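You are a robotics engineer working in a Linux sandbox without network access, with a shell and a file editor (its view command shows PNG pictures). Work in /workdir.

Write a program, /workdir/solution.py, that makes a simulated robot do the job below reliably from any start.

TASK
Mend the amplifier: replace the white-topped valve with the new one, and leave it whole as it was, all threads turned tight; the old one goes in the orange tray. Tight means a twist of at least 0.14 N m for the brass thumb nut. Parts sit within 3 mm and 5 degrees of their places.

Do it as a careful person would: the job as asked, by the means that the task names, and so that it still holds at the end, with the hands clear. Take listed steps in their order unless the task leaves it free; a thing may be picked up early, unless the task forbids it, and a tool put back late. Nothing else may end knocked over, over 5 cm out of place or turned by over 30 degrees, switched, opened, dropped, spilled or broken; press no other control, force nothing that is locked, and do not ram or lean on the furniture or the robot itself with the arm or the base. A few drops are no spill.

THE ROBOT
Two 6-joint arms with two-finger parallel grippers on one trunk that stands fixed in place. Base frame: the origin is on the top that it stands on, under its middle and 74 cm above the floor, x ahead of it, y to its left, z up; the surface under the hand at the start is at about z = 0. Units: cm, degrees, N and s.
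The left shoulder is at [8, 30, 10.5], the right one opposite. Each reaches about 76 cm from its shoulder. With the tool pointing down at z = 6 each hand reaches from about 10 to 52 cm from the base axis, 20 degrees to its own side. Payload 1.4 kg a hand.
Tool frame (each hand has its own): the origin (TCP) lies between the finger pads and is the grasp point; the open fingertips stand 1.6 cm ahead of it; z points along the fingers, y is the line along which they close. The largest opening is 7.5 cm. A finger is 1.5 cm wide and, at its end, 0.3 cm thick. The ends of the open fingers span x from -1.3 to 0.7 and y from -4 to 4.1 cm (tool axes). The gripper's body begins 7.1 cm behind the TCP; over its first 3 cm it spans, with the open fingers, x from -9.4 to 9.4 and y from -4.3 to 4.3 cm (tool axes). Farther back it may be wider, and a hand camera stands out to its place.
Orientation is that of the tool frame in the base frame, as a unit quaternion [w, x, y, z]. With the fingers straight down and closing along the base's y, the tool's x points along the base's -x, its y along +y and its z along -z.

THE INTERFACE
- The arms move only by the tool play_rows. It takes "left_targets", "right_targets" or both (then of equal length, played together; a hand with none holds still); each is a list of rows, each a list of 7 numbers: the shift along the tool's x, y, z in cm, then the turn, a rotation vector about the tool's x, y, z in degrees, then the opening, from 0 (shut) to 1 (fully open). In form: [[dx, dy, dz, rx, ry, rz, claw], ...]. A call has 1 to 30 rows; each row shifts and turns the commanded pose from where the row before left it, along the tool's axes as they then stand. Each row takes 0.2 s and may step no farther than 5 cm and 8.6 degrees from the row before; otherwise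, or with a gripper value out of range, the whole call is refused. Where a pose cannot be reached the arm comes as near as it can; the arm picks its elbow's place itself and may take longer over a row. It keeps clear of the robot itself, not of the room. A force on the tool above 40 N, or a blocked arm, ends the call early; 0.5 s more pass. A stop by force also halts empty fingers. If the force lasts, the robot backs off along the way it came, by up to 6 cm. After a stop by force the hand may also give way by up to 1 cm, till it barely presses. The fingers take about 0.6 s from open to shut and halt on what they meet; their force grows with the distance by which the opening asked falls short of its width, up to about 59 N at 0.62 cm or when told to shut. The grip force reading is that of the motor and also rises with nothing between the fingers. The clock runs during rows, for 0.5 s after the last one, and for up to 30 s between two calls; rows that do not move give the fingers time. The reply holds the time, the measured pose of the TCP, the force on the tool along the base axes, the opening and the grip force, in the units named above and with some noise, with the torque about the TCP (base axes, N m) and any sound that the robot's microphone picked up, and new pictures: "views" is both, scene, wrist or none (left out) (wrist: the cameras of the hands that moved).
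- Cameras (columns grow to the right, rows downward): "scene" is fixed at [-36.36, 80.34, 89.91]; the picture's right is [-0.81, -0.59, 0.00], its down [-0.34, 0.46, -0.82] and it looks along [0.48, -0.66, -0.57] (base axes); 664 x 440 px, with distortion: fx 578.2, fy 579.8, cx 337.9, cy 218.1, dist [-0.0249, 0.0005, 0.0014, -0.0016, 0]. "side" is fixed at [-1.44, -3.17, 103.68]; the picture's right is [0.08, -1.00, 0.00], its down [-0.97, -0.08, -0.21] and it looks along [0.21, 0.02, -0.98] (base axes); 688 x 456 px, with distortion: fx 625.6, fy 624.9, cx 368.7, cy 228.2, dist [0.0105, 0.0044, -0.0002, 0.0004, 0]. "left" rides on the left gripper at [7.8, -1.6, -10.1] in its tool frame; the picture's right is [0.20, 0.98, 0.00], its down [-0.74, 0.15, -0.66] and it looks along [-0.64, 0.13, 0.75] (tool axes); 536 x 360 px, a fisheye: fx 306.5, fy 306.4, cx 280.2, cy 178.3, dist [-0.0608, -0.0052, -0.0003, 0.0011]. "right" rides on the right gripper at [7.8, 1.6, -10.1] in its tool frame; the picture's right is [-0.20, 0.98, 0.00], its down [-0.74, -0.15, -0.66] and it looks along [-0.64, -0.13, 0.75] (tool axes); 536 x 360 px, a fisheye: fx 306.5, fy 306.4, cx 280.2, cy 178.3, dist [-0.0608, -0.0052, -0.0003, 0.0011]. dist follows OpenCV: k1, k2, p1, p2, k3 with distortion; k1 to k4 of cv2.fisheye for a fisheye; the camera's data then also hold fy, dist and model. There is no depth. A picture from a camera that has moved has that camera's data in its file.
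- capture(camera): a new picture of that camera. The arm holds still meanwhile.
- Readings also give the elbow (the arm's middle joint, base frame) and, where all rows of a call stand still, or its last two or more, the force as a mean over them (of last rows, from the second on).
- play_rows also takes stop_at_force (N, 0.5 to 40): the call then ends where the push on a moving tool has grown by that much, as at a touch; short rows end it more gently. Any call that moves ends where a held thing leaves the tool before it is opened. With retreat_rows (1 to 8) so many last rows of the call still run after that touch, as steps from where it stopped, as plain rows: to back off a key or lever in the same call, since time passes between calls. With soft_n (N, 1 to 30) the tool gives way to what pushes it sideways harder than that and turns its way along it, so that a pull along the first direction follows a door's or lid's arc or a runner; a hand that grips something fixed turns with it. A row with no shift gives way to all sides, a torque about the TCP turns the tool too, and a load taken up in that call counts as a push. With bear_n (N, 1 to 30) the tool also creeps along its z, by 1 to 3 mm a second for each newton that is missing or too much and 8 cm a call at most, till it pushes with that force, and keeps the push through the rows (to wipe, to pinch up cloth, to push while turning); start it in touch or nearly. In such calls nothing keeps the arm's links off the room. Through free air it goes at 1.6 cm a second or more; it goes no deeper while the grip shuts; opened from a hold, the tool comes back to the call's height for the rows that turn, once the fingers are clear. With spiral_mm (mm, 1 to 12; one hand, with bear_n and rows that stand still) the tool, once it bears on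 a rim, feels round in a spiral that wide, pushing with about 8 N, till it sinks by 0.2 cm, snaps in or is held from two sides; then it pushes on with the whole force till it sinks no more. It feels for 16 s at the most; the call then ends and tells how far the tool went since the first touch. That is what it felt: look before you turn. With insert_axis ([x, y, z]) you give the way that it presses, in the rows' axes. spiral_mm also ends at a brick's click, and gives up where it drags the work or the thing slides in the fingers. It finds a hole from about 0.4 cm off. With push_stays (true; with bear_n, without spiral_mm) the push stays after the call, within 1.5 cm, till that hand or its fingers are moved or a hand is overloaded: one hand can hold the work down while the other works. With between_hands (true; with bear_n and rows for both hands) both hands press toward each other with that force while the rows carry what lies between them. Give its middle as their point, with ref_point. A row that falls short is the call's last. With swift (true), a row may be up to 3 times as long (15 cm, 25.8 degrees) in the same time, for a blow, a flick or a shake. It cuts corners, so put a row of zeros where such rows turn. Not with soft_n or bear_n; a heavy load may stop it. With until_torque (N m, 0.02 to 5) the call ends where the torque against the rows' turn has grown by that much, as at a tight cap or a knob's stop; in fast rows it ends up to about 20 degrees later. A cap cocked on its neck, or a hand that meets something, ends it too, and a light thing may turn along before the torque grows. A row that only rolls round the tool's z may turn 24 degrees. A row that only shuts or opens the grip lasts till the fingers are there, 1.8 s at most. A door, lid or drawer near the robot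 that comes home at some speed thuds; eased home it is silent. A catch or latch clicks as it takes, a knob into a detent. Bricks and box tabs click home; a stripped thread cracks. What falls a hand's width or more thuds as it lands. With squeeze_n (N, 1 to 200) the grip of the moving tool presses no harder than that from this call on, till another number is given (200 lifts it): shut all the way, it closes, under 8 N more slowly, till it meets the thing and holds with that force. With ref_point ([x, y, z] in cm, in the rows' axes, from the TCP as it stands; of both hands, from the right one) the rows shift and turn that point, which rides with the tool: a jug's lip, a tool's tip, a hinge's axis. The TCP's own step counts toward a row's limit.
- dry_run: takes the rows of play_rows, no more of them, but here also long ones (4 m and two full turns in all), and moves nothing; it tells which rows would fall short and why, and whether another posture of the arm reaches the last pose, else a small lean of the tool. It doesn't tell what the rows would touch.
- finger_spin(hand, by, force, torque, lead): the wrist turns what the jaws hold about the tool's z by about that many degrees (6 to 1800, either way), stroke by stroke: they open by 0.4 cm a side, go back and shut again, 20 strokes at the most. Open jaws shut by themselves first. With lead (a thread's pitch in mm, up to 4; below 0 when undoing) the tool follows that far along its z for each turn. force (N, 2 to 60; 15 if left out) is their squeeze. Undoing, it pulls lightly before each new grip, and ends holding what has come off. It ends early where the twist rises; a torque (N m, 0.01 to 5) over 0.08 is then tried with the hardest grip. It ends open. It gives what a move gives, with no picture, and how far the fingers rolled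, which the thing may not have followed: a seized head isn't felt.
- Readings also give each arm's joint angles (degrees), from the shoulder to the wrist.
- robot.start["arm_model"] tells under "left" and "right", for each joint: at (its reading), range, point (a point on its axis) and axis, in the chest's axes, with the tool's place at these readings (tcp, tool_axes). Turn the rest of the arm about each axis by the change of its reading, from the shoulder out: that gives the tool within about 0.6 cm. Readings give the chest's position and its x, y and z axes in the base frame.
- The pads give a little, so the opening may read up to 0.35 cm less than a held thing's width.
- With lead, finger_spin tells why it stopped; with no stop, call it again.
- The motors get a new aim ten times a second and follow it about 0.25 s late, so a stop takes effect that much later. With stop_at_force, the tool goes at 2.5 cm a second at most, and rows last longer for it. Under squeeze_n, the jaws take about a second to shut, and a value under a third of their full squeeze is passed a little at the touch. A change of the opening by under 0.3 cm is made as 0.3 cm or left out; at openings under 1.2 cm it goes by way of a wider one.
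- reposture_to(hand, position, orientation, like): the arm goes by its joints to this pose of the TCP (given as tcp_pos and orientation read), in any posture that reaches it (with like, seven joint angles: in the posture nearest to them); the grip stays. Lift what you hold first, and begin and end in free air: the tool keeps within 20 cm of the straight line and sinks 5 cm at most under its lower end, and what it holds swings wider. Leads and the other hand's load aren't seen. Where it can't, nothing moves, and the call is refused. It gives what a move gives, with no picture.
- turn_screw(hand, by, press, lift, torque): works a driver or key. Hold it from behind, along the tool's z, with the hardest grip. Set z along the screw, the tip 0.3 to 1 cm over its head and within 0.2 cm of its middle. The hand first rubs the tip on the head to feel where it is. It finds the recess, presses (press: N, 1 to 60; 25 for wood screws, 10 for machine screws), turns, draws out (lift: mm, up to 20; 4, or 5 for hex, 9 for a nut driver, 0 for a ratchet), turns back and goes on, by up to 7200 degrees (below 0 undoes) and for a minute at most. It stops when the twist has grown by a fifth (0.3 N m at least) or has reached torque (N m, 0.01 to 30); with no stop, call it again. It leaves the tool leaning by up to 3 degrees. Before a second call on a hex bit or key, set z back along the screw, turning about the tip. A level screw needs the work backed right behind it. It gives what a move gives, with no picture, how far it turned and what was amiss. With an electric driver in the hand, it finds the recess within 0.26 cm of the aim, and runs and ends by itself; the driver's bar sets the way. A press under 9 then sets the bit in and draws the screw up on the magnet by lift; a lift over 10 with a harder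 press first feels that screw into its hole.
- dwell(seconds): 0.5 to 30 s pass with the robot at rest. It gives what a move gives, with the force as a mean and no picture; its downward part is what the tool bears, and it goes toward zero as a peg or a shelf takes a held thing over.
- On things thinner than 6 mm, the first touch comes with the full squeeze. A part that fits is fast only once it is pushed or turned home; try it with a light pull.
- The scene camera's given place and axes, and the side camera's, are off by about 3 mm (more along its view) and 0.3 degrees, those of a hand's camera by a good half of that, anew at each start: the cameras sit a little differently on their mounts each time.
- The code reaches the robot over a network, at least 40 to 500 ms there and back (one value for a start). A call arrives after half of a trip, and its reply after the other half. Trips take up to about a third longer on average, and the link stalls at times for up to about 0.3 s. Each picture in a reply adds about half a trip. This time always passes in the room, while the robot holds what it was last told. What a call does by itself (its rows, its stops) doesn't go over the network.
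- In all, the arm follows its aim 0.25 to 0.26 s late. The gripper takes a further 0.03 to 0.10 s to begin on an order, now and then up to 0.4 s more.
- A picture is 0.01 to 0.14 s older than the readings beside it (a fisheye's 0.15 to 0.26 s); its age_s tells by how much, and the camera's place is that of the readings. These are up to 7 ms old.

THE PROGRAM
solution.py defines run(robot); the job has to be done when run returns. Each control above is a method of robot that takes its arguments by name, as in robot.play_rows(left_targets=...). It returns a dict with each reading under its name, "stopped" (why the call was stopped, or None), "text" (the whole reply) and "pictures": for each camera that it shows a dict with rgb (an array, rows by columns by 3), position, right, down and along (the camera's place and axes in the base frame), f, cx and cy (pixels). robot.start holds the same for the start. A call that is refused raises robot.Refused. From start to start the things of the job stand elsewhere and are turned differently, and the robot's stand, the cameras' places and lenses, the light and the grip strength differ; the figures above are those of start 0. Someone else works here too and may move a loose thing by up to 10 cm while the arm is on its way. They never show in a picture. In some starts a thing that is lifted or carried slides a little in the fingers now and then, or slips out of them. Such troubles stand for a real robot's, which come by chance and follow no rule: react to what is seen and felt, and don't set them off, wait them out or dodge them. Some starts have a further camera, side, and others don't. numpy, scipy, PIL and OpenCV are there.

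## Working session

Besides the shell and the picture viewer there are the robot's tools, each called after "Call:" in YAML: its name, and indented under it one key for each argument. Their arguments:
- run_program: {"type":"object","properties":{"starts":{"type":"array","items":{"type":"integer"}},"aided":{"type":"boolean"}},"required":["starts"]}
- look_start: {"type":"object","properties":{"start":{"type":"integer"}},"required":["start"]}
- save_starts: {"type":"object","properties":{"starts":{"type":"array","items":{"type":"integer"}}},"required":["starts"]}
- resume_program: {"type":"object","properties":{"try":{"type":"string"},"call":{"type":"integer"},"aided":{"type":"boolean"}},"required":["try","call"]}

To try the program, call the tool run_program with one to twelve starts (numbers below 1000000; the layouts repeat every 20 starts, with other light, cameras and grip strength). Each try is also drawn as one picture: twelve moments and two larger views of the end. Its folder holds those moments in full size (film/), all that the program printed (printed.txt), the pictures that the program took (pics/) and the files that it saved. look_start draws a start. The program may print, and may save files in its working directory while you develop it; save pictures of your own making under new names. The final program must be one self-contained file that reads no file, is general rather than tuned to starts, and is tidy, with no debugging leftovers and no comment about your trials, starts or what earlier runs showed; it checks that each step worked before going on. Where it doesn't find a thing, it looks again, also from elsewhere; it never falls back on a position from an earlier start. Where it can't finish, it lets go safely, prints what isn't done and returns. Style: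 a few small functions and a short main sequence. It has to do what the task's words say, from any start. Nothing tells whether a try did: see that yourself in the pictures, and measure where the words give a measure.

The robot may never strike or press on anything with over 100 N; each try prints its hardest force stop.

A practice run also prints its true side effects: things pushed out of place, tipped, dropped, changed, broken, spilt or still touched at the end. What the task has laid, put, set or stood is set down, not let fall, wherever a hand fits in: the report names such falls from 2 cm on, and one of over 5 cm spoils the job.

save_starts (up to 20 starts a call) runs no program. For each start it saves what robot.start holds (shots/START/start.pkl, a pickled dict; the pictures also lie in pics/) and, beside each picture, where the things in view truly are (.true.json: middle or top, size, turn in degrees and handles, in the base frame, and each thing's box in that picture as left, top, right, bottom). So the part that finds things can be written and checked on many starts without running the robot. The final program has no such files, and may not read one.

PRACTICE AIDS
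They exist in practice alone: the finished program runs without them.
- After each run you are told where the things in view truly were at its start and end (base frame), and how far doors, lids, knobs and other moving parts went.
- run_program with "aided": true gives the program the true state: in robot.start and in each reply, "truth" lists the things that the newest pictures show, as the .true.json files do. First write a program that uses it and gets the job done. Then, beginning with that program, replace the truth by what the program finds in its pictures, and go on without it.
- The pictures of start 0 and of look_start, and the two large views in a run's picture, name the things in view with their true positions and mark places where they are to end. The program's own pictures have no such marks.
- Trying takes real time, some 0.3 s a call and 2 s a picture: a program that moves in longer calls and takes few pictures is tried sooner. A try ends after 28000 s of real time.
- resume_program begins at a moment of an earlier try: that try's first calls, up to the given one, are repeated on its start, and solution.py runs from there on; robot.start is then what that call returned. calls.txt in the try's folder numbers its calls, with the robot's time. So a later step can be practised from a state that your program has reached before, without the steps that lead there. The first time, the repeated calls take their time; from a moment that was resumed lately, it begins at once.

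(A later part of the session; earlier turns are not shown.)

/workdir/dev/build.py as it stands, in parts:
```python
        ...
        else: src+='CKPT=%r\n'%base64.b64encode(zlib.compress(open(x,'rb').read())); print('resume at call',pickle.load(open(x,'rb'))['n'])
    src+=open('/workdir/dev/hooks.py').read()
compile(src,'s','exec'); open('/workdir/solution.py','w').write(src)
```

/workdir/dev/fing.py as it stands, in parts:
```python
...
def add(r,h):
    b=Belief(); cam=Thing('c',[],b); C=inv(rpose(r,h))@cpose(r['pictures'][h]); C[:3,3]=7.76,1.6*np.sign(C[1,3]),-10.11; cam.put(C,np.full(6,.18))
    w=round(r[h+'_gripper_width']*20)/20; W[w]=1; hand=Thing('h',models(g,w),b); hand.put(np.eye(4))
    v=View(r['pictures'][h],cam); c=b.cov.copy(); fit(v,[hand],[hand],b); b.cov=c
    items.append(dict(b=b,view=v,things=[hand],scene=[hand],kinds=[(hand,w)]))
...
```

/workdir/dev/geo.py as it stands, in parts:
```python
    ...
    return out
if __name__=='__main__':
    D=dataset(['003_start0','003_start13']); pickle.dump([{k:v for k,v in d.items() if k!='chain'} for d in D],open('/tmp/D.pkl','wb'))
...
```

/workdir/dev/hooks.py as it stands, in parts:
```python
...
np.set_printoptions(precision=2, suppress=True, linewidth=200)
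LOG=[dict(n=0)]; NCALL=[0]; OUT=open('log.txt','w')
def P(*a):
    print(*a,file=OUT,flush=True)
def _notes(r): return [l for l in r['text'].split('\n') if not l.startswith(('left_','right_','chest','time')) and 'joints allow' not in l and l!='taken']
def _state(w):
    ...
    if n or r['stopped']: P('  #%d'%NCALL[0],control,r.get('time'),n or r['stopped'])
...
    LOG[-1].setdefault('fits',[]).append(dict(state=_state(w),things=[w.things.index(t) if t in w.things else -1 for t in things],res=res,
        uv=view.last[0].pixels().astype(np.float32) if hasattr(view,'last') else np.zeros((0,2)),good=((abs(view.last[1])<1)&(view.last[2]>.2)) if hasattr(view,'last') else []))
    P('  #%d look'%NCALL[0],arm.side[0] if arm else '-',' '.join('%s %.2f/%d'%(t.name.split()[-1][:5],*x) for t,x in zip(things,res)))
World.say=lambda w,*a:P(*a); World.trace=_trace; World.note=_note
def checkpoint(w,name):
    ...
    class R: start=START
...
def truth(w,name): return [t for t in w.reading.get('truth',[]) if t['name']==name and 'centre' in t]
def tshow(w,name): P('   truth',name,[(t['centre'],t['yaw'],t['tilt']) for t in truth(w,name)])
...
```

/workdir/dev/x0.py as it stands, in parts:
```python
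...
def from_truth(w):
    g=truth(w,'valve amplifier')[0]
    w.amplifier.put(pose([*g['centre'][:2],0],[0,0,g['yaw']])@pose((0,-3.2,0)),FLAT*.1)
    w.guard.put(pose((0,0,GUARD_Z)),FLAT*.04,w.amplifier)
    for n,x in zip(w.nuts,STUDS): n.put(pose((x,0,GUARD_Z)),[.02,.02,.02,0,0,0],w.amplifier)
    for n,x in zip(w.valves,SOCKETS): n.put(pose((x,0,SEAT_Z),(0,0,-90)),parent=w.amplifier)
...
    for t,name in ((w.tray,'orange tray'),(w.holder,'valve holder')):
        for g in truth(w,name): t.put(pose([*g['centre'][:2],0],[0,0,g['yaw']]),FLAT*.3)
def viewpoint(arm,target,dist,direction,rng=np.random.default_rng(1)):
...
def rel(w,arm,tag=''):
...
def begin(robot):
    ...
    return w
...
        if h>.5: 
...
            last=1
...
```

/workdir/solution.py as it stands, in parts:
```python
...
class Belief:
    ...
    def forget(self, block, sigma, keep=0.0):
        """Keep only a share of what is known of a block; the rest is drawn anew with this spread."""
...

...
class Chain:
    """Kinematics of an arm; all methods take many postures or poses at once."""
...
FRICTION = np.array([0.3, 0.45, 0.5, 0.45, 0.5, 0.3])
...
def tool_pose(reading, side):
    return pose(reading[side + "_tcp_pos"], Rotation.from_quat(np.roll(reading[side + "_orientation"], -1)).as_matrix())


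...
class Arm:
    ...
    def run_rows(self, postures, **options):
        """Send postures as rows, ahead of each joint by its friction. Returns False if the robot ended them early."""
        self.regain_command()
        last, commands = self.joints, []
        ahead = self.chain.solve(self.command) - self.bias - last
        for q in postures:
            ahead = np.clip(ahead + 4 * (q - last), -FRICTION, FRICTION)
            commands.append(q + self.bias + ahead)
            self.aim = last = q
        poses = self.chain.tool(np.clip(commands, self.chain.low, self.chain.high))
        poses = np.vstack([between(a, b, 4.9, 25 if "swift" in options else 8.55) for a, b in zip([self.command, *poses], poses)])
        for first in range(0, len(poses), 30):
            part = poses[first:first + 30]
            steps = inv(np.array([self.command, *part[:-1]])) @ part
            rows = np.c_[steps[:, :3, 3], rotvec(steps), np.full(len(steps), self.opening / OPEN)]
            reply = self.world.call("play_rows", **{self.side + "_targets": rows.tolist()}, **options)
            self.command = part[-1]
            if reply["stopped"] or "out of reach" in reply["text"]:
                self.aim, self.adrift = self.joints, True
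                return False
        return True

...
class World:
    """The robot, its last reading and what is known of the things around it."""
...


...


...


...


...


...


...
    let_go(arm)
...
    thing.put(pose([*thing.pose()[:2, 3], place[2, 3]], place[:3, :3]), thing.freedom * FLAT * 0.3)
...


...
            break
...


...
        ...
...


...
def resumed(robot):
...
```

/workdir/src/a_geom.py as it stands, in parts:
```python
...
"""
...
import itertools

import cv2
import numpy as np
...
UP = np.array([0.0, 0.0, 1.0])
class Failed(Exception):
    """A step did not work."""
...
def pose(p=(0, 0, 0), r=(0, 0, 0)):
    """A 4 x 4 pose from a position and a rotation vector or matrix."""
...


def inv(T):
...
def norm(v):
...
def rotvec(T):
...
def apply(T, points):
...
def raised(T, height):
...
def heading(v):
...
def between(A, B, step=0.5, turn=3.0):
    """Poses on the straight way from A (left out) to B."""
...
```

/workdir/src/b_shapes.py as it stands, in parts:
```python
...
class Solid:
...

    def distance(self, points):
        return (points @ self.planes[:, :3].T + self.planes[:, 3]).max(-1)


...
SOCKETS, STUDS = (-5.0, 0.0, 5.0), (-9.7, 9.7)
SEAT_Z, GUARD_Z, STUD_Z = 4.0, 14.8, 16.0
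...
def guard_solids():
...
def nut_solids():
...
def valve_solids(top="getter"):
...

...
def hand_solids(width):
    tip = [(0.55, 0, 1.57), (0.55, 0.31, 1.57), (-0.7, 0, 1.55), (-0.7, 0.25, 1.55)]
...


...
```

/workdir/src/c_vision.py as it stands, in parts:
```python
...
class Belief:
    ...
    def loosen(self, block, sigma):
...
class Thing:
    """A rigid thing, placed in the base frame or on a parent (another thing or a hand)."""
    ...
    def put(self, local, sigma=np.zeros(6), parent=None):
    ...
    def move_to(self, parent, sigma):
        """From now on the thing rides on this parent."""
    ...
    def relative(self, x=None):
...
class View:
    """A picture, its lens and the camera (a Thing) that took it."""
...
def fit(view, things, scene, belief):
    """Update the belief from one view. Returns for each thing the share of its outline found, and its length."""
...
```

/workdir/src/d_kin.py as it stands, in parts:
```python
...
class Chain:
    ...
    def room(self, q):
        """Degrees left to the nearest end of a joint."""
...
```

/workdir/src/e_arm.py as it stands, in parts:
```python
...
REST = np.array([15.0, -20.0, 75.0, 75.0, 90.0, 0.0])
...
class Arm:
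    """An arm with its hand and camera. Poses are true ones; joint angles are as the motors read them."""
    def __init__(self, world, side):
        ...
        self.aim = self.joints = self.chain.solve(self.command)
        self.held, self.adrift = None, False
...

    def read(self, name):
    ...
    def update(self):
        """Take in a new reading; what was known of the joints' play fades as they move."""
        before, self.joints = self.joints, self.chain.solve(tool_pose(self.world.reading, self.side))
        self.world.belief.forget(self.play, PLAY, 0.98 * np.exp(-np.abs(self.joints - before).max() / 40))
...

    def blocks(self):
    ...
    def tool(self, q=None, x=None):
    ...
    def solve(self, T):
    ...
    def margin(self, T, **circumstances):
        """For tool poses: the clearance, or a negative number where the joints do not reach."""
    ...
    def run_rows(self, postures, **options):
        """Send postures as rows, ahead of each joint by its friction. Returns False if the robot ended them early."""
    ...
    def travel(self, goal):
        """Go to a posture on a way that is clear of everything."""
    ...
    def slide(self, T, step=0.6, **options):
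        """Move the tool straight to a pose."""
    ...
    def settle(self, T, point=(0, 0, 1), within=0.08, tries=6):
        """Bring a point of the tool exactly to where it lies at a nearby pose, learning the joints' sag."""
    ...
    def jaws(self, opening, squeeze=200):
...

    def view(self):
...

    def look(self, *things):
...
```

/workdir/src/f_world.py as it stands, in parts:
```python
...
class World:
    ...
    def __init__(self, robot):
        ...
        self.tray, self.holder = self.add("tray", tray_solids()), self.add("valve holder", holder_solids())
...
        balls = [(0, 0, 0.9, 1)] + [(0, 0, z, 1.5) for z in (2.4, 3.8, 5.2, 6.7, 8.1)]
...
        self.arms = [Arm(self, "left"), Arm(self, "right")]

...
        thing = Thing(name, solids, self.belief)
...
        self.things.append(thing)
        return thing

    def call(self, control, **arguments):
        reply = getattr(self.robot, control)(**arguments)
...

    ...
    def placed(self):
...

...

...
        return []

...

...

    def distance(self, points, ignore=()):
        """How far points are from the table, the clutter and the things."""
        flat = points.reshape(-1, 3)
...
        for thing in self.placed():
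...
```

```bash
cd /workdir
python3 - <<'E'
s=open('src/e_arm.py').read()
a=s.index("    def view(self)")
s=s[:a]+'''    def view(self):
        return View(self.world.call("capture", camera=self.side)["pictures"][self.side], self.camera)

    def look(self, *things):
        return self.world.match(self.view(), things)


'''
s=s.replace('''0.98 * np.exp(-np.abs(self.joints - before).max() / 40))
''','''0.98 * np.exp(-np.abs(self.joints - before).max() / 40))
        self.hand.solids = hand_solids(round(float(self.read("gripper_width")), 1))
''')
s=s.replace("        self.held, self.adrift = None, False\n","        self.held, self.adrift = None, False\n        self.update()\n")
open('src/e_arm.py','w').write(s)
s=open('src/b_shapes.py').read().replace("def hand_solids","@functools.cache\ndef hand_solids"); open('src/b_shapes.py','w').write(s)
s=open('src/a_geom.py').read().replace("import itertools\nimport re\n","import functools\nimport itertools\n"); open('src/a_geom.py','w').write(s)
s=open('src/f_world.py').read()
s=s.replace('''    def distance(self''','''    def scene(self):
        return self.placed() + [arm.hand for arm in self.arms]

    def match(self, view, things):
        """Fit things to a view. Returns those that it shows near their supposed places; the others change nothing."""
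        things, saved = list(things), (self.belief.mean, self.belief.cov)
        while things:
            self.belief.mean = saved[0].copy()
            shares, lengths = np.transpose(fit(view, things, self.scene(), self.belief))
            self.note(view, things, shares, lengths)  # DEV
            if shares[lengths >= 10].min(initial=1) > 0.45:
                return list(itertools.compress(things, lengths >= 10))
            self.belief.mean, self.belief.cov = saved
            things.pop(np.argmin(shares + (lengths < 10)))
        return []

    def distance(self''')
s=s.replace("least = flat[:, 2].copy()",'least = flat[:, 2] + (2 if "table" in ignore else 0)')
open('src/f_world.py','w').write(s)
s=open('dev/hooks.py').read()
s=s.replace("def _note(w,view,arm,things,res):","def _note(w,view,things,sh,ln):\n    res=list(zip(sh,ln)); arm=view.camera.parent").replace("'%s %.2f/%d'%(t.name,*x)","'%s %.2f/%d'%(t.name.split()[-1][:5],*x)").replace("LOG=[];","LOG=[dict(n=0)];")
open('dev/hooks.py','w').write(s)
E
cat > src/h_handle.py <<'E'
# ---------------------------------------------------------------- handling things

PAD = np.array([-0.2, 0.0, 1.0])
FLAT = np.array([1.0, 1.0, 0.0, 0.0, 0.0, 3.0])
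AROUND = np.arange(0, 360, 15)


def grip_at(point, yaw, tilt):
    """The tool from above with its pads at a point, its camera towards `yaw` and lowered by `tilt`."""
    return pose(point, (0, 0, yaw)) @ pose(r=(180, 0, 0)) @ pose(r=(0, -tilt, 0)) @ pose(-PAD)


def backed(T, distance):
    return T @ pose((0, 0, -distance))


def best(margins, liking=0.0, what="a way"):
    """The index of the choice with the most room, counting room only up to a comfortable amount."""
    if not np.size(margins) or np.max(margins) <= 0:
        raise Failed(f"no room for {what}")
    score = np.where(margins > 0, -2 * np.exp(-np.maximum(margins, 0)) + liking, -np.inf)
    return np.unravel_index(score.argmax(), score.shape)


def ease(arm, T):
    """A small liking for tool poses at which the joints are far from their ends."""
    q = np.nan_to_num(arm.solve(T))
    return np.minimum(arm.chain.room(q), 10) / 50 - norm((q - REST) / [500, 500, 500, 900, 300, 500])


def clamp(arm, thing):
    """Shut the fingers on a thing and check its width."""
    if abs(arm.jaws(0, thing.squeeze) - thing.width + 0.15) > 0.4:
        arm.jaws(thing.width + 1.4)
        raise Failed(f"the fingers missed the {thing.name}")


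def reach(arm, thing, grip, above):
    """Put the open fingers round a thing by way of a pose near it, looking at it twice. Both poses are in its frame."""
    arm.opening = thing.width + 1.4
    arm.travel(arm.solve(thing.pose() @ above))
    for T in ((between(above, grip)[[0, -1]]), [grip]):
        arm.world.confirm(arm, thing)
        arm.settle(thing.pose() @ T[-1], within=0.12)


def take(arm, thing):
    clamp(arm, thing)
    thing.move_to(arm, thing.freedom * [0.15, 0.15, 0.15, 2, 2, 2])
    arm.held = thing


def let_go(arm, parent=None):
    thing, arm.held = arm.held, None
    thing.move_to(parent, thing.freedom * [0.2, 0.2, 0.2, 3, 3, 3])
    arm.jaws(thing.width + 1.4)


def holding(arm, T):
    """The tool pose that brings the held thing to a pose."""
    return T @ inv(arm.held.relative())


def set_down(arm, place):
    """Set the held thing on the table."""
    thing = arm.held
    arm.travel(arm.solve(holding(arm, raised(place, 2))))
    arm.world.confirm(arm, thing)
    arm.settle(holding(arm, raised(place, 0.6)), within=0.2)
    arm.slide(holding(arm, raised(place, -0.15)), 0.25)
    let_go(arm)
    arm.slide(raised(arm.tool(), 3))
    thing.put(pose(thing.pose()[:3, 3] * [1, 1, 0], place[:3, :3]), thing.freedom * FLAT * 0.3)
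    arm.world.confirm(arm, thing)


def line_up(arm, seat, eyes, within=0.07):
    """Bring the held thing to a pose on the amplifier, as the cameras see both."""
    world, thing = arm.world, arm.held
    for _ in range(4):
        for eye in eyes:
            eye.look(*world.assembly(), thing)
        world.confirm(arm, thing)
        goal = world.amplifier.pose() @ seat
        error = inv(goal) @ thing.pose()
        world.say("   line up", error[:3, 3], rotvec(error))  # DEV
        if norm(error[:3, 3] * [1, 1, 0.4]) < within and norm(rotvec(error)) < 1:
            break
        arm.settle(holding(arm, goal), thing.relative()[:3, 3], within * 0.8, 8)


def lower_onto(arm, seat, rim, sink, eyes=()):
    """Lower the held thing over its seat until it has gone in below the height `rim`, at which it would be stopped."""
    world, thing = arm.world, arm.held
    for attempt in range(14):
        aside = pose(r=(0, 0, 137.5 * attempt))[:3, 0] * 0.06 * np.sqrt(max(0, attempt - 2))
        line_up(arm, pose(aside) @ raised(seat, rim + 0.25), eyes)
        arm.slide(holding(arm, world.amplifier.pose() @ pose(aside) @ raised(seat, rim - sink)), 0.15)
        world.confirm(arm, thing)
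        error = inv(world.amplifier.pose() @ seat) @ thing.pose()
        world.say(" lowered", error[:3, 3], rotvec(error), arm.read("force"))  # DEV
        if apply(error, thing.ends)[:, 2].max() < rim - 0.25:
            return
        arm.slide(raised(arm.tool(), rim + 0.35 - apply(error, thing.ends)[:, 2].min()), 0.25)
    raise Failed(f"the {thing.name} does not go in")


E
cat > src/i_nuts.py <<'E'
# ---------------------------------------------------------------- the thumb nuts

PITCH, THREAD = 0.1, 0.6
NUT_GRIP = np.array([0.0, 0.0, 0.95])


def stroke_poses(arm, nut):
    """The longest reachable row of grips round a nut, counterclockwise, in the nut's frame."""
    tilts, yaws = np.arange(0, 19, 3), np.arange(0, 720, 8)
    grips = np.array([[grip_at(NUT_GRIP, yaw, tilt) for yaw in yaws] for tilt in tilts])
    fine = arm.margin(nut.pose() @ grips[:, :45], width=nut.width + 1.4, ignore=[nut, arm.world.guard]) > 0.2
    runs = [(k, run[0]) for k in range(len(tilts)) for run in ndimage.find_objects(ndimage.label(np.tile(fine[k], 2))[0])]
    k, run = max(runs, key=lambda r: r[1].stop - r[1].start - r[0], default=(0, slice(0)))
    return grips[k, run]


def swing_to(arm, nut, grips):
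    """Turn the open fingers round the nut to the first of the grips, and measure how high the nut stands."""
    here = np.argmin(norm(rotvec(inv(arm.tool()) @ nut.pose() @ grips)))
    arm.jaws(nut.width + 1.4)
    arm.run_rows(arm.solve(raised(nut.pose(), 0.1) @ grips[[*range(here, 0, -2), 0]]), swift=True)
    arm.world.belief.loosen(nut.block, UP.tolist() * np.array(0.15) @ np.eye(3, 6))
    arm.world.confirm(arm, nut)
    arm.settle(nut.pose() @ grips[0], within=0.17)
    return nut.relative()[2, 3] - GUARD_Z


def stroke(arm, nut, grips, rise):
    clamp(arm, nut)
    arm.run_rows([arm.solve(raised(nut.pose(), rise * k / len(grips)) @ grips[k]) for k in range(1, len(grips))])


E
python3 - <<'E'
s=open('/workdir/src/f_world.py').read()
a=s.index("        self.guard = self.add"); b=s.index("    def call(")
s=s[:a]+'''        self.guard = self.add("guard", guard_solids(), width=5.2, squeeze=25, ends=[(x, 0, 0) for x in STUDS],
                              balls=[(x, y, -0.7, 0.7) for x in np.linspace(-10.5, 10.5, 15) for y in (-2, 2)])
        self.nuts = [self.add("thumb nut", nut_solids(), False, width=2.1, squeeze=25, balls=[(0, 0, 0.75, 1.1)]) for _ in STUDS]
        balls = [(0, 0, 0.9, 1)] + [(0, 0, z, 1.5) for z in (2.4, 3.8, 5.2, 6.7, 8.1)]
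        *self.valves, self.spare = (self.add("valve", valve_solids(), width=2.8, squeeze=25, balls=balls) for _ in range(4))
        self.arms = [Arm(self, "left"), Arm(self, "right")]

    def add(self, name, solids, has_front=True, width=0.0, squeeze=0.0, ends=((0, 0, 0),), balls=()):
        """A new thing, with its width and the force at which it is gripped, the points at which it is fitted and its bulk."""
        thing = Thing(name, solids, self.belief)
        thing.width, thing.squeeze, thing.ends, thing.balls = width, squeeze, np.array(ends), np.array(balls, float)
        thing.freedom = np.array([1, 1, 1, 1, 1, has_front], float)
        self.things.append(thing)
        return thing

'''+s[b:]
s=s.replace('''    def distance(self''','''    def assembly(self):
        return [self.amplifier] + [thing for thing in self.placed() if thing.parent is self.amplifier]

    def confirm(self, arm, thing):
        """Look at a thing again, together with the amplifier."""
        self.belief.loosen(self.amplifier.block, FLAT * 0.02)
        if thing.parent in self.arms:
            self.belief.loosen(thing.block, thing.freedom * [0.05, 0.05, 0.05, 0.7, 0.7, 0.7])
        if thing not in arm.look(*{*self.assembly(), thing}):
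            raise Failed(f"the {thing.name} is not where it was")

    def distance(self''')
open('/workdir/src/f_world.py','w').write(s)
s=open('/workdir/dev/x0.py').read()
s=s[:s.index('def nut_grip')].replace("FLAT=np.array([1,1,0,0,0,3.])\n","").replace("    for t,name in ((w.tray","    w.valves[1].solids=valve_solids('white')\n    for t,name in ((w.tray")
s+='''def unscrew(w,a,nut,spot):
    G=np.array([grip_at(NUT_GRIP,y,t) for y in AROUND for t in (12,18)]); N=nut.pose()
    k,=best(a.margin(raised(N,2.2)@G,width=3.5,ignore=[nut]),ease(a,raised(N,2.2)@G)); g=G[k]
    reach(a,nut,g,raised(g,1.9))
    for i in range(30):
        grips=stroke_poses(a,nut); h=swing_to(a,nut,grips); P('stroke',len(grips),'h %.2f'%h,w.reading['time'])
        stroke(a,nut,grips,.06)
        if h>.5: 
            if 'last' in locals(): break
            last=1
    grips=stroke_poses(a,nut); stroke(a,nut,grips,swing_to(a,nut,grips)*0)
    swing_to(a,nut,grips[len(grips)//2:]); a.settle(nut.pose()@g); take(a,nut); a.slide(raised(a.tool(),1.4),.3); w.confirm(a,nut); P('lifted',nut.pose()[2,3])
    S=np.array([pose(spot,(0,0,y)) for y in AROUND]); T=holding(a,S); k,=best(a.margin(T,ignore=['table']),ease(a,T)); set_down(a,S[k]); tshow(w,'brass thumb nut'); P(nut.pose()[:3,3])
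'''
open('/workdir/dev/x0.py','w').write(s)
E
cat > dev/x1.py <<'E'
def run(robot):
    w=begin(robot); L,R=w.arms; A=w.amplifier
    unscrew(w,R,w.nuts[1],(25,-24,0)); R.travel(REST)
    unscrew(w,L,w.nuts[0],(24,18,0)); L.travel(REST); checkpoint(w,'nuts')
    g=w.guard; G=np.array([grip_at((0,0,-.7),y,t) for y in (0,180) for t in (10,15,20)]); T=raised(g.pose(),3.5)@G
    k,=best(R.margin(T,width=6.6,ignore=[g]),ease(R,T)); reach(R,g,G[k],raised(G[k],2.5)); take(R,g); rel(w,R); R.slide(raised(R.tool(),3.3),.3); rel(w,R); w.confirm(R,g); tshow(w,'valve guard')
    L.travel(viewpoint(L,apply(A.pose(),(-5,0,14)),22,A.pose()[:3,:3]@[.6,.6,-.7]))
    for i in range(3):
        lower_onto(R,pose((0,0,GUARD_Z)),1.4,.6,[L] if i<2 else []); tshow(w,'valve guard'); R.slide(raised(R.tool(),2.5),.3)
    L.travel(REST)
    set_down(R,pose((13,-2,1.4),(0,0,-89))); checkpoint(w,'guard')
E
sed -i 's/thing.put(pose(thing.pose()\[:3, 3\] \* \[1, 1, 0\], place/thing.put(pose([*thing.pose()[:2, 3], place[2, 3]], place/' src/h_handle.py
cd dev; python3 build.py x0.py x1.py
```

```text
(no output)
```

Call:
run_program:
  starts: [16]
  aided: true

```text
start 16: the program ran to its end; ended at 0 s after 0 calls; force stops 0; side effects: none; picture: runs/013_start16/film.png
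truly, at the start (base frame, cm): valve amplifier middle [27.7, -0.4, 8.0], turned -89.0 degrees; valve guard middle [24.5, -0.4, 14.1], turned -89.0 degrees; valve middle [24.4, 4.6, 8.8], turned -89.0 degrees; valve middle [33.6, -18.3, 1.5], turned 44.0 degrees; valve middle [24.6, -5.4, 8.8], turned -89.0 degrees; brass thumb nut middle [24.3, 9.3, 15.5], turned -89.0 degrees; brass thumb nut middle [24.7, -10.1, 15.5], turned -89.0 degrees; white-topped valve middle [24.5, -0.4, 8.8], turned -89.0 degrees; orange tray top [42.7, 10.0, 0.4], turned -90.0 degrees; microphone grille middle [42.7, 27.0, 2.4], turned -90.0 degrees; blue microphone sleeve middle [42.7, 35.0, 3.3], turned -90.0 degrees; valve holder middle [41.7, -32.0, 1.7], turned 90.0 degrees; orange rubber damper middle [34.7, 28.0, 0.4], turned -90.0 degrees; yellow foam liner middle [34.7, 35.0, 1.5], turned -90.0 degrees; microphone capsule middle [27.7, 28.0, 1.1], turned -90.0 degrees; stand stem middle [27.7, 35.0, 2.4], turned -90.0 degrees
truly, at the end (base frame, cm): valve amplifier middle [27.7, -0.4, 8.0], turned -89.0 degrees; valve guard middle [24.5, -0.4, 14.1], turned -89.0 degrees; valve middle [24.4, 4.6, 8.8], turned -89.0 degrees; valve middle [33.6, -18.3, 1.5], turned 44.0 degrees; valve middle [24.6, -5.4, 8.8], turned -89.0 degrees; brass thumb nut middle [24.3, 9.3, 15.5], turned -89.0 degrees; brass thumb nut middle [24.7, -10.1, 15.5], turned -89.0 degrees; white-topped valve middle [24.5, -0.4, 8.8], turned -89.0 degrees; orange tray top [42.7, 10.0, 0.4], turned -90.0 degrees; microphone grille middle [42.7, 27.0, 2.4], turned -90.0 degrees; blue microphone sleeve middle [42.7, 35.0, 3.3], turned -90.0 degrees; valve holder middle [41.7, -32.0, 1.7], turned 90.0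 degrees; orange rubber damper middle [34.7, 28.0, 0.4], turned -90.0 degrees; yellow foam liner middle [34.7, 35.0, 1.5], turned -90.0 degrees; microphone capsule middle [27.7, 28.0, 1.1], turned -90.0 degrees; stand stem middle [27.7, 35.0, 2.4], turned -90.0 degrees
^^^^^^
  File "solution.py", line 966, in run
    w=begin(robot); L,R=w.arms; A=w.amplifier
  File "solution.py", line 947, in begin
    a.hand.solids=hand_solids(a.read('gripper_width')); P(fit(View(robot.start['pictures'][a.side],a.camera),[a.hand],[a.hand],w.belief),w.belief.mean[a.camera.block])
                  ~~~~~~~~~~~^^^^^^^^^^^^^^^^^^^^^^^^^
TypeError: unhashable type: 'numpy.ndarray'
```

```bash
cd /workdir; d=$(ls -d runs/* | tail -1); cat $d/log.txt | grep -v "look" | tail -n +6 | cut -c1-170; grep look $d/log.txt | tail -12
```

```text
    w=begin(robot); L,R=w.arms; A=w.amplifier
  File "solution.py", line 947, in begin
    a.hand.solids=hand_solids(a.read('gripper_width')); P(fit(View(robot.start['pictures'][a.side],a.camera),[a.hand],[a.hand],w.belief),w.belief.mean[a.camera.block])
                  ~~~~~~~~~~~^^^^^^^^^^^^^^^^^^^^^^^^^
TypeError: unhashable type: 'numpy.ndarray'
```

```bash
cd /workdir/dev; sed -i "s/a.hand.solids=hand_solids(a.read('gripper_width')); //" x0.py; sed -i "s/hand_solids(a.read('gripper_width'))/hand_solids(round(float(a.read('gripper_width')),1))/" hooks.py
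cat > fake.py <<'E'
"""fake.py start: runs solution.py on a kinematic stand-in (no vision, no physics)"""
import sys,os,json,glob,pickle,time
os.makedirs('/tmp/fake',exist_ok=True); os.chdir('/tmp/fake')
exec(compile(open('/workdir/solution.py').read(),'/workdir/solution.py','exec'))
def all_truth(n):
    out={}
    for m in (n,(n+20)%40):
        for f in glob.glob(f'/workdir/shots/{m}/pics/*.true.json'):
            j=json.load(open(f))
            for t in (j if isinstance(j,list) else j.get('things',[])):
                if 'centre' in t: out[t['name'],tuple(t['centre'])]=t
    return list(out.values())
class Fake:
    class Refused(Exception): pass
    def __init__(s,n):
        s.start=pickle.load(open(f'/workdir/shots/{n}/start.pkl','rb')); s.start['truth']=all_truth(n); s.t=0
        s.cmd={h:tool_pose(s.start,h) for h in ('left','right')}; s.ch={h:Chain(s.start,h) for h in s.cmd}; s.q={h:s.ch[h].solve(s.cmd[h]) for h in s.cmd}; s.w={h:7.5 for h in s.cmd}; s.thick={h:0 for h in s.cmd}
    def reply(s):
        r=dict(time=round(s.t,1),stopped=None,text='',pictures={})
        for h in s.cmd:
            T=s.ch[h].tool(s.q[h]); r[h+'_tcp_pos']=T[:3,3].tolist(); r[h+'_orientation']=np.roll(Rotation.from_matrix(T[:3,:3]).as_quat(),1).tolist(); r[h+'_gripper_width']=s.w[h]
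        return r
    def play_rows(s,**k):
        for h in s.cmd:
            rows=k.get(h+'_targets',[]); assert len(rows)<=30
            for r in rows:
                f=3 if k.get('swift') else 1; assert norm(np.array(r[:3]))<=5*f and norm(np.array(r[3:6]))<=8.6*f and 0<=r[6]<=1,r
                s.cmd[h]=s.cmd[h]@pose(r[:3],r[3:6]); c=s.ch[h].solve(s.cmd[h]); s.q[h]=np.clip(s.q[h],c-FRICTION,c+FRICTION); s.w[h]=r[6]*7.5 or s.thick[h]; s.t+=.2
        s.t+=.7; return s.reply()
    def dwell(s,seconds): return s.reply()
    def reposture_to(s,**k): return s.reply()
    def capture(s,camera): return dict(stopped=None,text='',pictures={camera:s.start['pictures'][camera]})
def _match(w,view,things):
    for t in things: w.belief.forget(t.block,np.zeros(6))
    return list(things)
World.match=_match
_clamp=clamp
def clamp(arm,thing): arm.world.robot.thick[arm.side]=thing.width-.1; _clamp(arm,thing)
_stroke=stroke
def stroke(arm,nut,grips,rise): _stroke(arm,nut,grips,rise); nut.local[2,3]=np.clip(nut.local[2,3]+rise,14.8,15.4)
if __name__=='__main__':
    t=time.time(); r=Fake(int(sys.argv[1])); run(r); print(''.join(open('log.txt').readlines()[-int(sys.argv[2]):]),'sim %.0f cpu %.0f calls %d'%(r.t,time.time()-t,NCALL[0]))
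E
python3 build.py x0.py x1.py; python3 fake.py 16 25 | cut -c1-200
```

```text
   line up [-0.  0.  0.] [ 0.  0. -0.]
  #231 play_rows 409.7 ['']
  #232 capture None ['']
 lowered [-0.  -0.   0.8] [0. 0. 0.] [-0.5  0.  -0.4]
   truth valve guard [([24.5, -0.4, 14.1], -89.0, 0)]
  #233 play_rows 412.2 ['']
  #234 capture None ['']
   line up [-0.   -0.    1.65] [0. 0. 0.]
  #235 play_rows 413.5 ['']
  #236 capture None ['']
   line up [-0. -0.  0.] [0. 0. 0.]
  #237 play_rows 415.4 ['']
  #238 capture None ['']
 lowered [-0.  -0.   0.8] [0. 0. 0.] [-0.5  0.  -0.4]
   truth valve guard [([24.5, -0.4, 14.1], -89.0, 0)]
  #239 play_rows 417.9 ['']
  #240 play_rows 422.4 ['']
  #241 play_rows 427.5 ['']
  #242 capture None ['']
  #243 play_rows 428.8 ['']
  #244 play_rows 430.3 ['']
  #245 play_rows 431.2 ['']
  #246 play_rows 432.9 ['']
  #247 capture None ['']
== checkpoint guard call 247 t 432.9
 sim 433 cpu 3 calls 247
```

```bash
cd /workdir/dev; sed -i "s/and l!='taken'/and l not in('taken','')/" hooks.py; cat >> x1.py <<'E'
    v=w.valves[1]; G=np.array([grip_at((0,0,7),y,t) for y in AROUND for t in (10,15,20)]); T=v.pose()@G
    k,=best(np.minimum(R.margin(T,width=4.2,ignore=[v]),R.margin(raised(T,4),width=4.2,ignore=[v])),ease(R,T)+G[:,0,0]*.5); P(heading(G[k][:3,0]))
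    L.travel(viewpoint(L,apply(A.pose(),(0,0,6)),20,A.pose()[:3,:3]@[.6,.6,-.6])); L.look(*w.assembly())
    reach(R,v,G[k],raised(G[k],4)); take(R,v); z=R.tool()
    for i in range(14):
        R.slide(raised(z,.3*i+.3),.15); rel(w,R,'pull'); L.view(); P([(t['centre'],t['tilt']) for n in('valve amplifier','white-topped valve') for t in truth(w,n)])
        if R.tool()[2,3]-z[2,3]>2: break
    R.slide(raised(z,3.5)); w.confirm(R,v); L.look(*w.assembly(),v); checkpoint(w,'pulled')
    for i in range(3):
        lower_onto(R,pose((0,0,SEAT_Z),(0,0,-90)),1.4,.7,[L] if i<2 else []); z=R.tool()
        for j in range(8):
            R.slide(raised(z,-.3*j-.3),.15); rel(w,R,'push'); L.view(); tshow(w,'white-topped valve')
            if R.read('force')[2]>25: break
        R.slide(raised(z,3),.15)
E
python3 build.py x0.py x1.py; python3 fake.py 16 4 | cut -c1-200
```

```text
        ~~~~^^^^^^^
  File "/workdir/solution.py", line 978, in run
    L.travel(viewpoint(L,apply(A.pose(),(0,0,6)),20,A.pose()[:3,:3]@[.6,.6,-.6])); L.look(*w.assembly())
    ~~~~~~~~^^^^^^^^^^^^^^^^^^^^^^^^^^^^^^^^^^^^^^^^^^^^^^^^^^^^^^^^^^^^^^^^^^^^^
  File "/workdir/solution.py", line 661, in travel
    raise Failed(f"no free way for the {self.side} arm")
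Failed: no free way for the left arm

  File "/workdir/solution.py", line 661, in travel
    raise Failed(f"no free way for the {self.side} arm")
Failed: no free way for the left arm

 sim 433 cpu 13 calls 247
```

Call:
run_program:
  starts: [16]
  aided: true

```text
start 16: the program ran to its end; ended at 512 s after 305 calls; force stops 0; side effects: none; picture: runs/014_start16/film.png
truly, at the start (base frame, cm): valve amplifier middle [27.7, -0.4, 8.0], turned -89.0 degrees; valve guard middle [24.5, -0.4, 14.1], turned -89.0 degrees; valve middle [24.4, 4.6, 8.8], turned -89.0 degrees; valve middle [33.6, -18.3, 1.5], turned 44.0 degrees; valve middle [24.6, -5.4, 8.8], turned -89.0 degrees; brass thumb nut middle [24.3, 9.3, 15.5], turned -89.0 degrees; brass thumb nut middle [24.7, -10.1, 15.5], turned -89.0 degrees; white-topped valve middle [24.5, -0.4, 8.8], turned -89.0 degrees; orange tray top [42.7, 10.0, 0.4], turned -90.0 degrees; microphone grille middle [42.7, 27.0, 2.4], turned -90.0 degrees; blue microphone sleeve middle [42.7, 35.0, 3.3], turned -90.0 degrees; valve holder middle [41.7, -32.0, 1.7], turned 90.0 degrees; orange rubber damper middle [34.7, 28.0, 0.4], turned -90.0 degrees; yellow foam liner middle [34.7, 35.0, 1.5], turned -90.0 degrees; microphone capsule middle [27.7, 28.0, 1.1], turned -90.0 degrees; stand stem middle [27.7, 35.0, 2.4], turned -90.0 degrees
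truly, at the end (base frame, cm): valve amplifier middle [27.7, -0.4, 8.0], turned -89.0 degrees; valve guard middle [13.0, -2.0, 0.7], turned -88.0 degrees; valve middle [24.4, 4.6, 8.8], turned -89.0 degrees; valve middle [33.6, -18.3, 1.5], turned 44.0 degrees; valve middle [24.6, -5.4, 8.8], turned -89.0 degrees; brass thumb nut middle [23.9, 18.0, 0.8], turned 104.0 degrees; brass thumb nut middle [24.8, -24.0, 0.8], turned 147.0 degrees; white-topped valve middle [24.5, -0.4, 8.8], turned -89.0 degrees; orange tray top [42.7, 10.0, 0.4], turned -90.0 degrees; valve amplifier volume knob middle [20.1, -9.3, 2.7], turned to -0.0 degrees (shut -135.0, open 135.0); orange tray middle [42.7, 10.0, 1.4], turned -90.0 degrees; microphone capsule middle [27.7, 28.0, 1.1], turned -90.0 degrees; microphone grille middle [42.7, 27.0, 2.4], turned -90.0 degrees; orange rubber damper middle [34.7, 28.0, 0.4], turned -90.0 degrees; yellow foam liner middle [34.7, 35.0, 1.5], turned -90.0 degrees; stand stem middle [27.7, 35.0, 2.4], turned -90.0 degrees
truly, parts that move: valve amplifier volume knob turns from -135 (shut) to 135 (open) degrees: 0 at the start, 0 to 0 on the way, -0 at the end
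obot)
         ~~~~^^^^^^^
  File "solution.py", line 978, in run
    L.travel(viewpoint(L,apply(A.pose(),(0,0,6)),20,A.pose()[:3,:3]@[.6,.6,-.6])); L.look(*w.assembly())
    ~~~~~~~~^^^^^^^^^^^^^^^^^^^^^^^^^^^^^^^^^^^^^^^^^^^^^^^^^^^^^^^^^^^^^^^^^^^^^
  File "solution.py", line 661, in travel
    raise Failed(f"no free way for the {self.side} arm")
<run_path>.Failed: no free way for the left arm
```

```bash
cd /workdir; d=$(ls -d runs/* | tail -1); cat $d/log.txt | grep -v "look" | tail -n +6 | cut -c1-170; grep look $d/log.txt | tail -12
```

```text
stroke 31 h -0.01 46.8
stroke 31 h 0.05 61.6
stroke 31 h 0.12 75.8
stroke 31 h 0.17 90.8
stroke 31 h 0.25 104.8
stroke 26 h 0.33 118.5
stroke 25 h 0.38 132.4
stroke 24 h 0.44 144.9
stroke 24 h 0.48 157.2
stroke 23 h 0.54 169.8
stroke 22 h 0.59 182.1
lifted 16.762689082106377
   truth brass thumb nut [([24.3, 9.3, 15.5], -89.0, 0), ([24.8, -24.0, 0.8], 147.0, 0)]
[ 24.88 -24.17  -0.  ]
stroke 22 h -0.05 239.4
stroke 23 h -0.02 252.1
stroke 23 h -0.04 263.9
stroke 23 h 0.05 275.8
stroke 22 h 0.15 288.3
stroke 20 h 0.20 299.8
stroke 20 h 0.25 310.9
stroke 19 h 0.24 322.4
stroke 19 h 0.34 334.1
stroke 20 h 0.39 344.9
stroke 20 h 0.41 356.7
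stroke 20 h 0.44 368.2
stroke 19 h 0.52 379.1
stroke 19 h 0.61 391.0
lifted 16.798729439608532
   truth brass thumb nut [([23.9, 18.0, 0.8], 104.0, 0), ([24.8, -24.0, 0.8], 147.0, 0)]
[24.11 17.97 -0.  ]
== checkpoint nuts call 236 t 438.6
 #243 t 448 tcp [ 0.55  0.03 14.83] yaw 0.1 q3 65.0 F [ 1.   2.1 -0.2] M [-0.08  0.   -0.04] w 5.18 23.0
 #244 t 451 tcp [ 0.62  0.08 18.04] yaw 0.2 q3 72.4 F [-2.9 -3.7 -6.2] M [ 0.07 -0.08  0.01] w 5.18 23.8
   truth valve guard [([24.5, -0.5, 17.3], -89.0, 0)]
   line up [0.07 0.08 1.55] [-0.15  0.23 -0.11]
   line up [ 0.07  0.02 -0.05] [-0.09 -0.08 -0.18]
   line up [ 0.   -0.11 -0.03] [ 0.04 -0.07 -0.03]
   line up [-0.04 -0.06 -0.04] [-0.03  0.06  0.27]
 lowered [0.04 0.   0.64] [-0.16 -0.21 -0.09] [3.1 4.  1.6]
   truth valve guard [([24.5, -0.5, 14.7], -89.0, 0)]
   line up [0.05 0.03 1.72] [0.31 0.35 0.  ]
   line up [0.03 0.04 0.03] [-0.11  0.04 -0.11]
 lowered [ 0.07 -0.02  0.7 ] [-0.15 -0.3  -0.18] [3.3 2.9 1.2]
   truth valve guard [([24.5, -0.5, 14.8], -89.0, 0)]
   line up [ 0.18 -0.02  1.74] [ 0.25 -0.07 -0.22]
   line up [ 0.05  0.01 -0.09] [-0.08 -0.14 -0.07]
 lowered [ 0.   -0.02  0.91] [-0.07 -0.17 -0.01] [3.9 4.3 1. ]
   truth valve guard [([24.5, -0.4, 15.0], -89.0, 0)]
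== checkpoint guard call 305 t 511.7
75.0
Traceback (most recent call last):
  File "solution.py", line 1039, in run
    try: _run(robot)
         ~~~~^^^^^^^
  File "solution.py", line 978, in run
  File "solution.py", line 661, in travel
    raise Failed(f"no free way for the {self.side} arm")
<run_path>.Failed: no free way for the left arm

  #273 look l ampli 0.59/277 valve 0.51/83 valve 0.63/75 valve 0.57/37 guard 0.54/107
  #274 look r valve 0.00/0 valve 0.00/0 valve 0.00/0 guard 0.93/672 ampli 1.00/66
  #283 look l ampli 0.57/257 valve 0.51/83 valve 0.55/76 valve 0.59/37 guard 0.50/181
  #284 look r valve 0.00/0 valve 0.00/0 valve 0.00/0 guard 0.91/666 ampli 0.97/86
  #286 look r valve 0.00/0 valve 0.00/0 valve 0.00/0 guard 0.94/663 ampli 0.91/98
  #288 look r valve 0.00/0 valve 0.00/0 valve 0.00/0 guard 0.93/671 ampli 1.00/67
  #294 look r valve 0.00/0 valve 0.00/0 valve 0.00/0 guard 0.91/667 ampli 0.98/87
  #296 look r valve 0.00/0 valve 0.00/0 valve 0.00/0 guard 0.92/660 ampli 0.97/94
  #300 look r valve 0.57/61 valve 0.74/77 valve 0.88/8 guard 0.82/666 ampli 0.51/150
  #305 look r valve 0.44/81 valve 0.64/88 valve 0.80/15 guard 0.98/499 ampli 0.58/151
  #305 look r valve 0.64/88 valve 0.80/15 guard 0.98/499 ampli 0.58/151
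    L.travel(viewpoint(L,apply(A.pose(),(0,0,6)),20,A.pose()[:3,:3]@[.6,.6,-.6])); L.look(*w.assembly())
```

```bash
cd /workdir/dev
cp x1.py x1full.py; python3 - <<'E'
s=open('x1.py').read()
s="def run(robot):\n    w=resumed(robot); L,R=w.arms; A=w.amplifier; w.valves[1].solids=valve_solids('white'); R.travel(REST)\n"+s[s.index("    v=w.valves[1]"):]
s=s.replace("ease(R,T)+G[:,0,0]*.5)","ease(R,T)+G[:,0,0]*1.5)").replace("20,A.pose()[:3,:3]@[.6,.6,-.6]","22,A.pose()[:3,:3]@[.7,.6,-.35]")
open('x1.py','w').write(s)
s=open('fake.py').read()
s=s.replace("r=Fake(int(sys.argv[1]));","r=Fake(int(sys.argv[1])); 'CKPT' in globals() and r.resume();")
s=s.replace("    def reply(s):","""    def resume(s):
        import base64,zlib
        st=pickle.loads(zlib.decompress(base64.b64decode(CKPT)))['state']; s.start.update(st['reading'])
        for h,a in zip(s.cmd,st['arms']): s.cmd[h]=a['command']; s.q[h]=s.ch[h].solve(tool_pose(s.start,h)); s.w[h]=s.start[h+'_gripper_width']
    def reply(s):""")
open('fake.py','w').write(s)
E
python3 build.py x0.py x1.py ../runs/014_start16/ck_guard.pkl; python3 fake.py 16 6 | cut -c1-200; grep -A1 "look l" ../runs/014_start16/log.txt | grep -B1 "^stroke" | grep -v "^--" | head -20
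```

```text
resume at call 305
push #401 t 88 tcp [-0.09 -0.42 10.87] yaw -90.1 q3 62.8 F [ 0.   0.5 -3.6] M [ 0.09 -0.06 -0.06] w 2.6999999999999997 0.0
   truth white-topped valve [([24.5, -0.4, 8.8], -89.0, 0)]
push #403 t 90 tcp [-0.1  -0.42 10.58] yaw -90.1 q3 62.1 F [ 0.   0.5 -3.6] M [ 0.09 -0.06 -0.06] w 2.6999999999999997 0.0
   truth white-topped valve [([24.5, -0.4, 8.8], -89.0, 0)]
push #405 t 91 tcp [-0.1  -0.42 10.24] yaw -90.1 q3 61.5 F [ 0.   0.5 -3.6] M [ 0.09 -0.06 -0.06] w 2.6999999999999997 0.0
   truth white-topped valve [([24.5, -0.4, 8.8], -89.0, 0)]
 sim 100 cpu 1 calls 408
  #125 look l nut 0.72/57 valve 0.83/6 valve 0.83/6 guard 0.64/150 valve 1.00/8 ampli 0.61/353
stroke 22 h -0.05 239.4
  #131 look l nut 0.82/57 valve 0.83/6 valve 0.83/6 guard 0.67/153 valve 1.00/7 ampli 0.62/354
stroke 23 h -0.02 252.1
  #137 look l nut 0.77/57 valve 1.00/5 valve 1.00/5 guard 0.65/147 valve 0.86/7 ampli 0.63/351
stroke 23 h -0.04 263.9
  #143 look l nut 0.74/57 valve 1.00/5 valve 1.00/5 guard 0.65/146 valve 0.71/7 ampli 0.60/350
stroke 23 h 0.05 275.8
  #149 look l nut 0.79/57 valve 1.00/5 valve 1.00/5 guard 0.68/142 valve 0.83/6 ampli 0.62/352
stroke 22 h 0.15 288.3
  #156 look l nut 0.61/57 valve 0.00/0 valve 0.00/0 guard 0.68/160 valve 1.00/5 ampli 0.55/322
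stroke 20 h 0.20 299.8
  #162 look l nut 0.68/56 valve 0.00/0 valve 0.00/0 guard 0.70/162 valve 1.00/5 ampli 0.54/325
stroke 20 h 0.25 310.9
  #168 look l nut 0.63/57 valve 0.00/0 valve 0.00/0 valve 1.00/6
stroke 19 h 0.24 322.4
  #174 look l nut 0.65/57 valve 0.00/0 valve 0.00/0 guard 0.76/162 valve 1.00/6 ampli 0.51/322
stroke 19 h 0.34 334.1
  #180 look l nut 0.71/56 valve 0.00/0 valve 0.00/0 guard 0.73/139 valve 1.00/6 ampli 0.57/322
stroke 20 h 0.39 344.9
```

Call:
resume_program:
  try: "014_start16"
  call: 305
  aided: true

```text
start 16: the program ran to its end; ended at 595 s after 78 calls; force stops 0; side effects: va blown is still touched; picture: runs/015_start16/film.png
truly, at the start (base frame, cm): valve amplifier middle [27.7, -0.4, 8.0], turned -89.0 degrees; valve guard middle [24.5, -0.4, 14.1], turned -89.0 degrees; valve middle [24.4, 4.6, 8.8], turned -89.0 degrees; valve middle [33.6, -18.3, 1.5], turned 44.0 degrees; valve middle [24.6, -5.4, 8.8], turned -89.0 degrees; brass thumb nut middle [24.3, 9.3, 15.5], turned -89.0 degrees; brass thumb nut middle [24.7, -10.1, 15.5], turned -89.0 degrees; white-topped valve middle [24.5, -0.4, 8.8], turned -89.0 degrees; orange tray top [42.7, 10.0, 0.4], turned -90.0 degrees; microphone grille middle [42.7, 27.0, 2.4], turned -90.0 degrees; blue microphone sleeve middle [42.7, 35.0, 3.3], turned -90.0 degrees; valve holder middle [41.7, -32.0, 1.7], turned 90.0 degrees; orange rubber damper middle [34.7, 28.0, 0.4], turned -90.0 degrees; yellow foam liner middle [34.7, 35.0, 1.5], turned -90.0 degrees; microphone capsule middle [27.7, 28.0, 1.1], turned -90.0 degrees; stand stem middle [27.7, 35.0, 2.4], turned -90.0 degrees
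truly, at the end (base frame, cm): valve amplifier middle [27.7, -0.4, 8.0], turned -89.0 degrees; valve guard middle [13.0, -2.0, 0.7], turned -88.0 degrees; valve middle [24.4, 4.6, 8.8], turned -89.0 degrees; valve middle [33.6, -18.3, 1.5], turned 44.0 degrees; valve middle [24.6, -5.4, 8.8], turned -89.0 degrees; brass thumb nut middle [23.9, 18.0, 0.8], turned 104.0 degrees; brass thumb nut middle [24.8, -24.0, 0.8], turned 147.0 degrees; white-topped valve middle [24.4, -0.5, 10.4], turned -89.0 degrees; orange tray top [42.7, 10.0, 0.4], turned -90.0 degrees; valve amplifier volume knob middle [20.1, -9.3, 2.7], turned to -0.0 degrees (shut -135.0, open 135.0); orange tray middle [42.7, 10.0, 1.4], turned -90.0 degrees; microphone capsule middle [27.7, 28.0, 1.1], turned -90.0 degrees; orange rubber damper middle [34.7, 28.0, 0.4], turned -90.0 degrees; stand stem middle [27.7, 35.0, 2.4], turned -90.0 degrees; microphone grille middle [42.7, 27.0, 2.4], turned -90.0 degrees; yellow foam liner middle [34.7, 35.0, 1.5], turned -90.0 degrees
truly, parts that move: valve amplifier volume knob turns from -135 (shut) to 135 (open) degrees: 0 at the start, 0 to 0 on the way, -0 at the end
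e 877, in lower_onto
    line_up(arm, pose(aside) @ raised(seat, rim + 0.25), eyes)
    ~~~~~~~^^^^^^^^^^^^^^^^^^^^^^^^^^^^^^^^^^^^^^^^^^^^^^^^^^^
  File "solution.py", line 863, in line_up
    world.confirm(arm, thing)
    ~~~~~~~~~~~~~^^^^^^^^^^^^
  File "solution.py", line 765, in confirm
    raise Failed(f"the {thing.name} is not where it was")
<run_path>.Failed: the valve is not where it was
```

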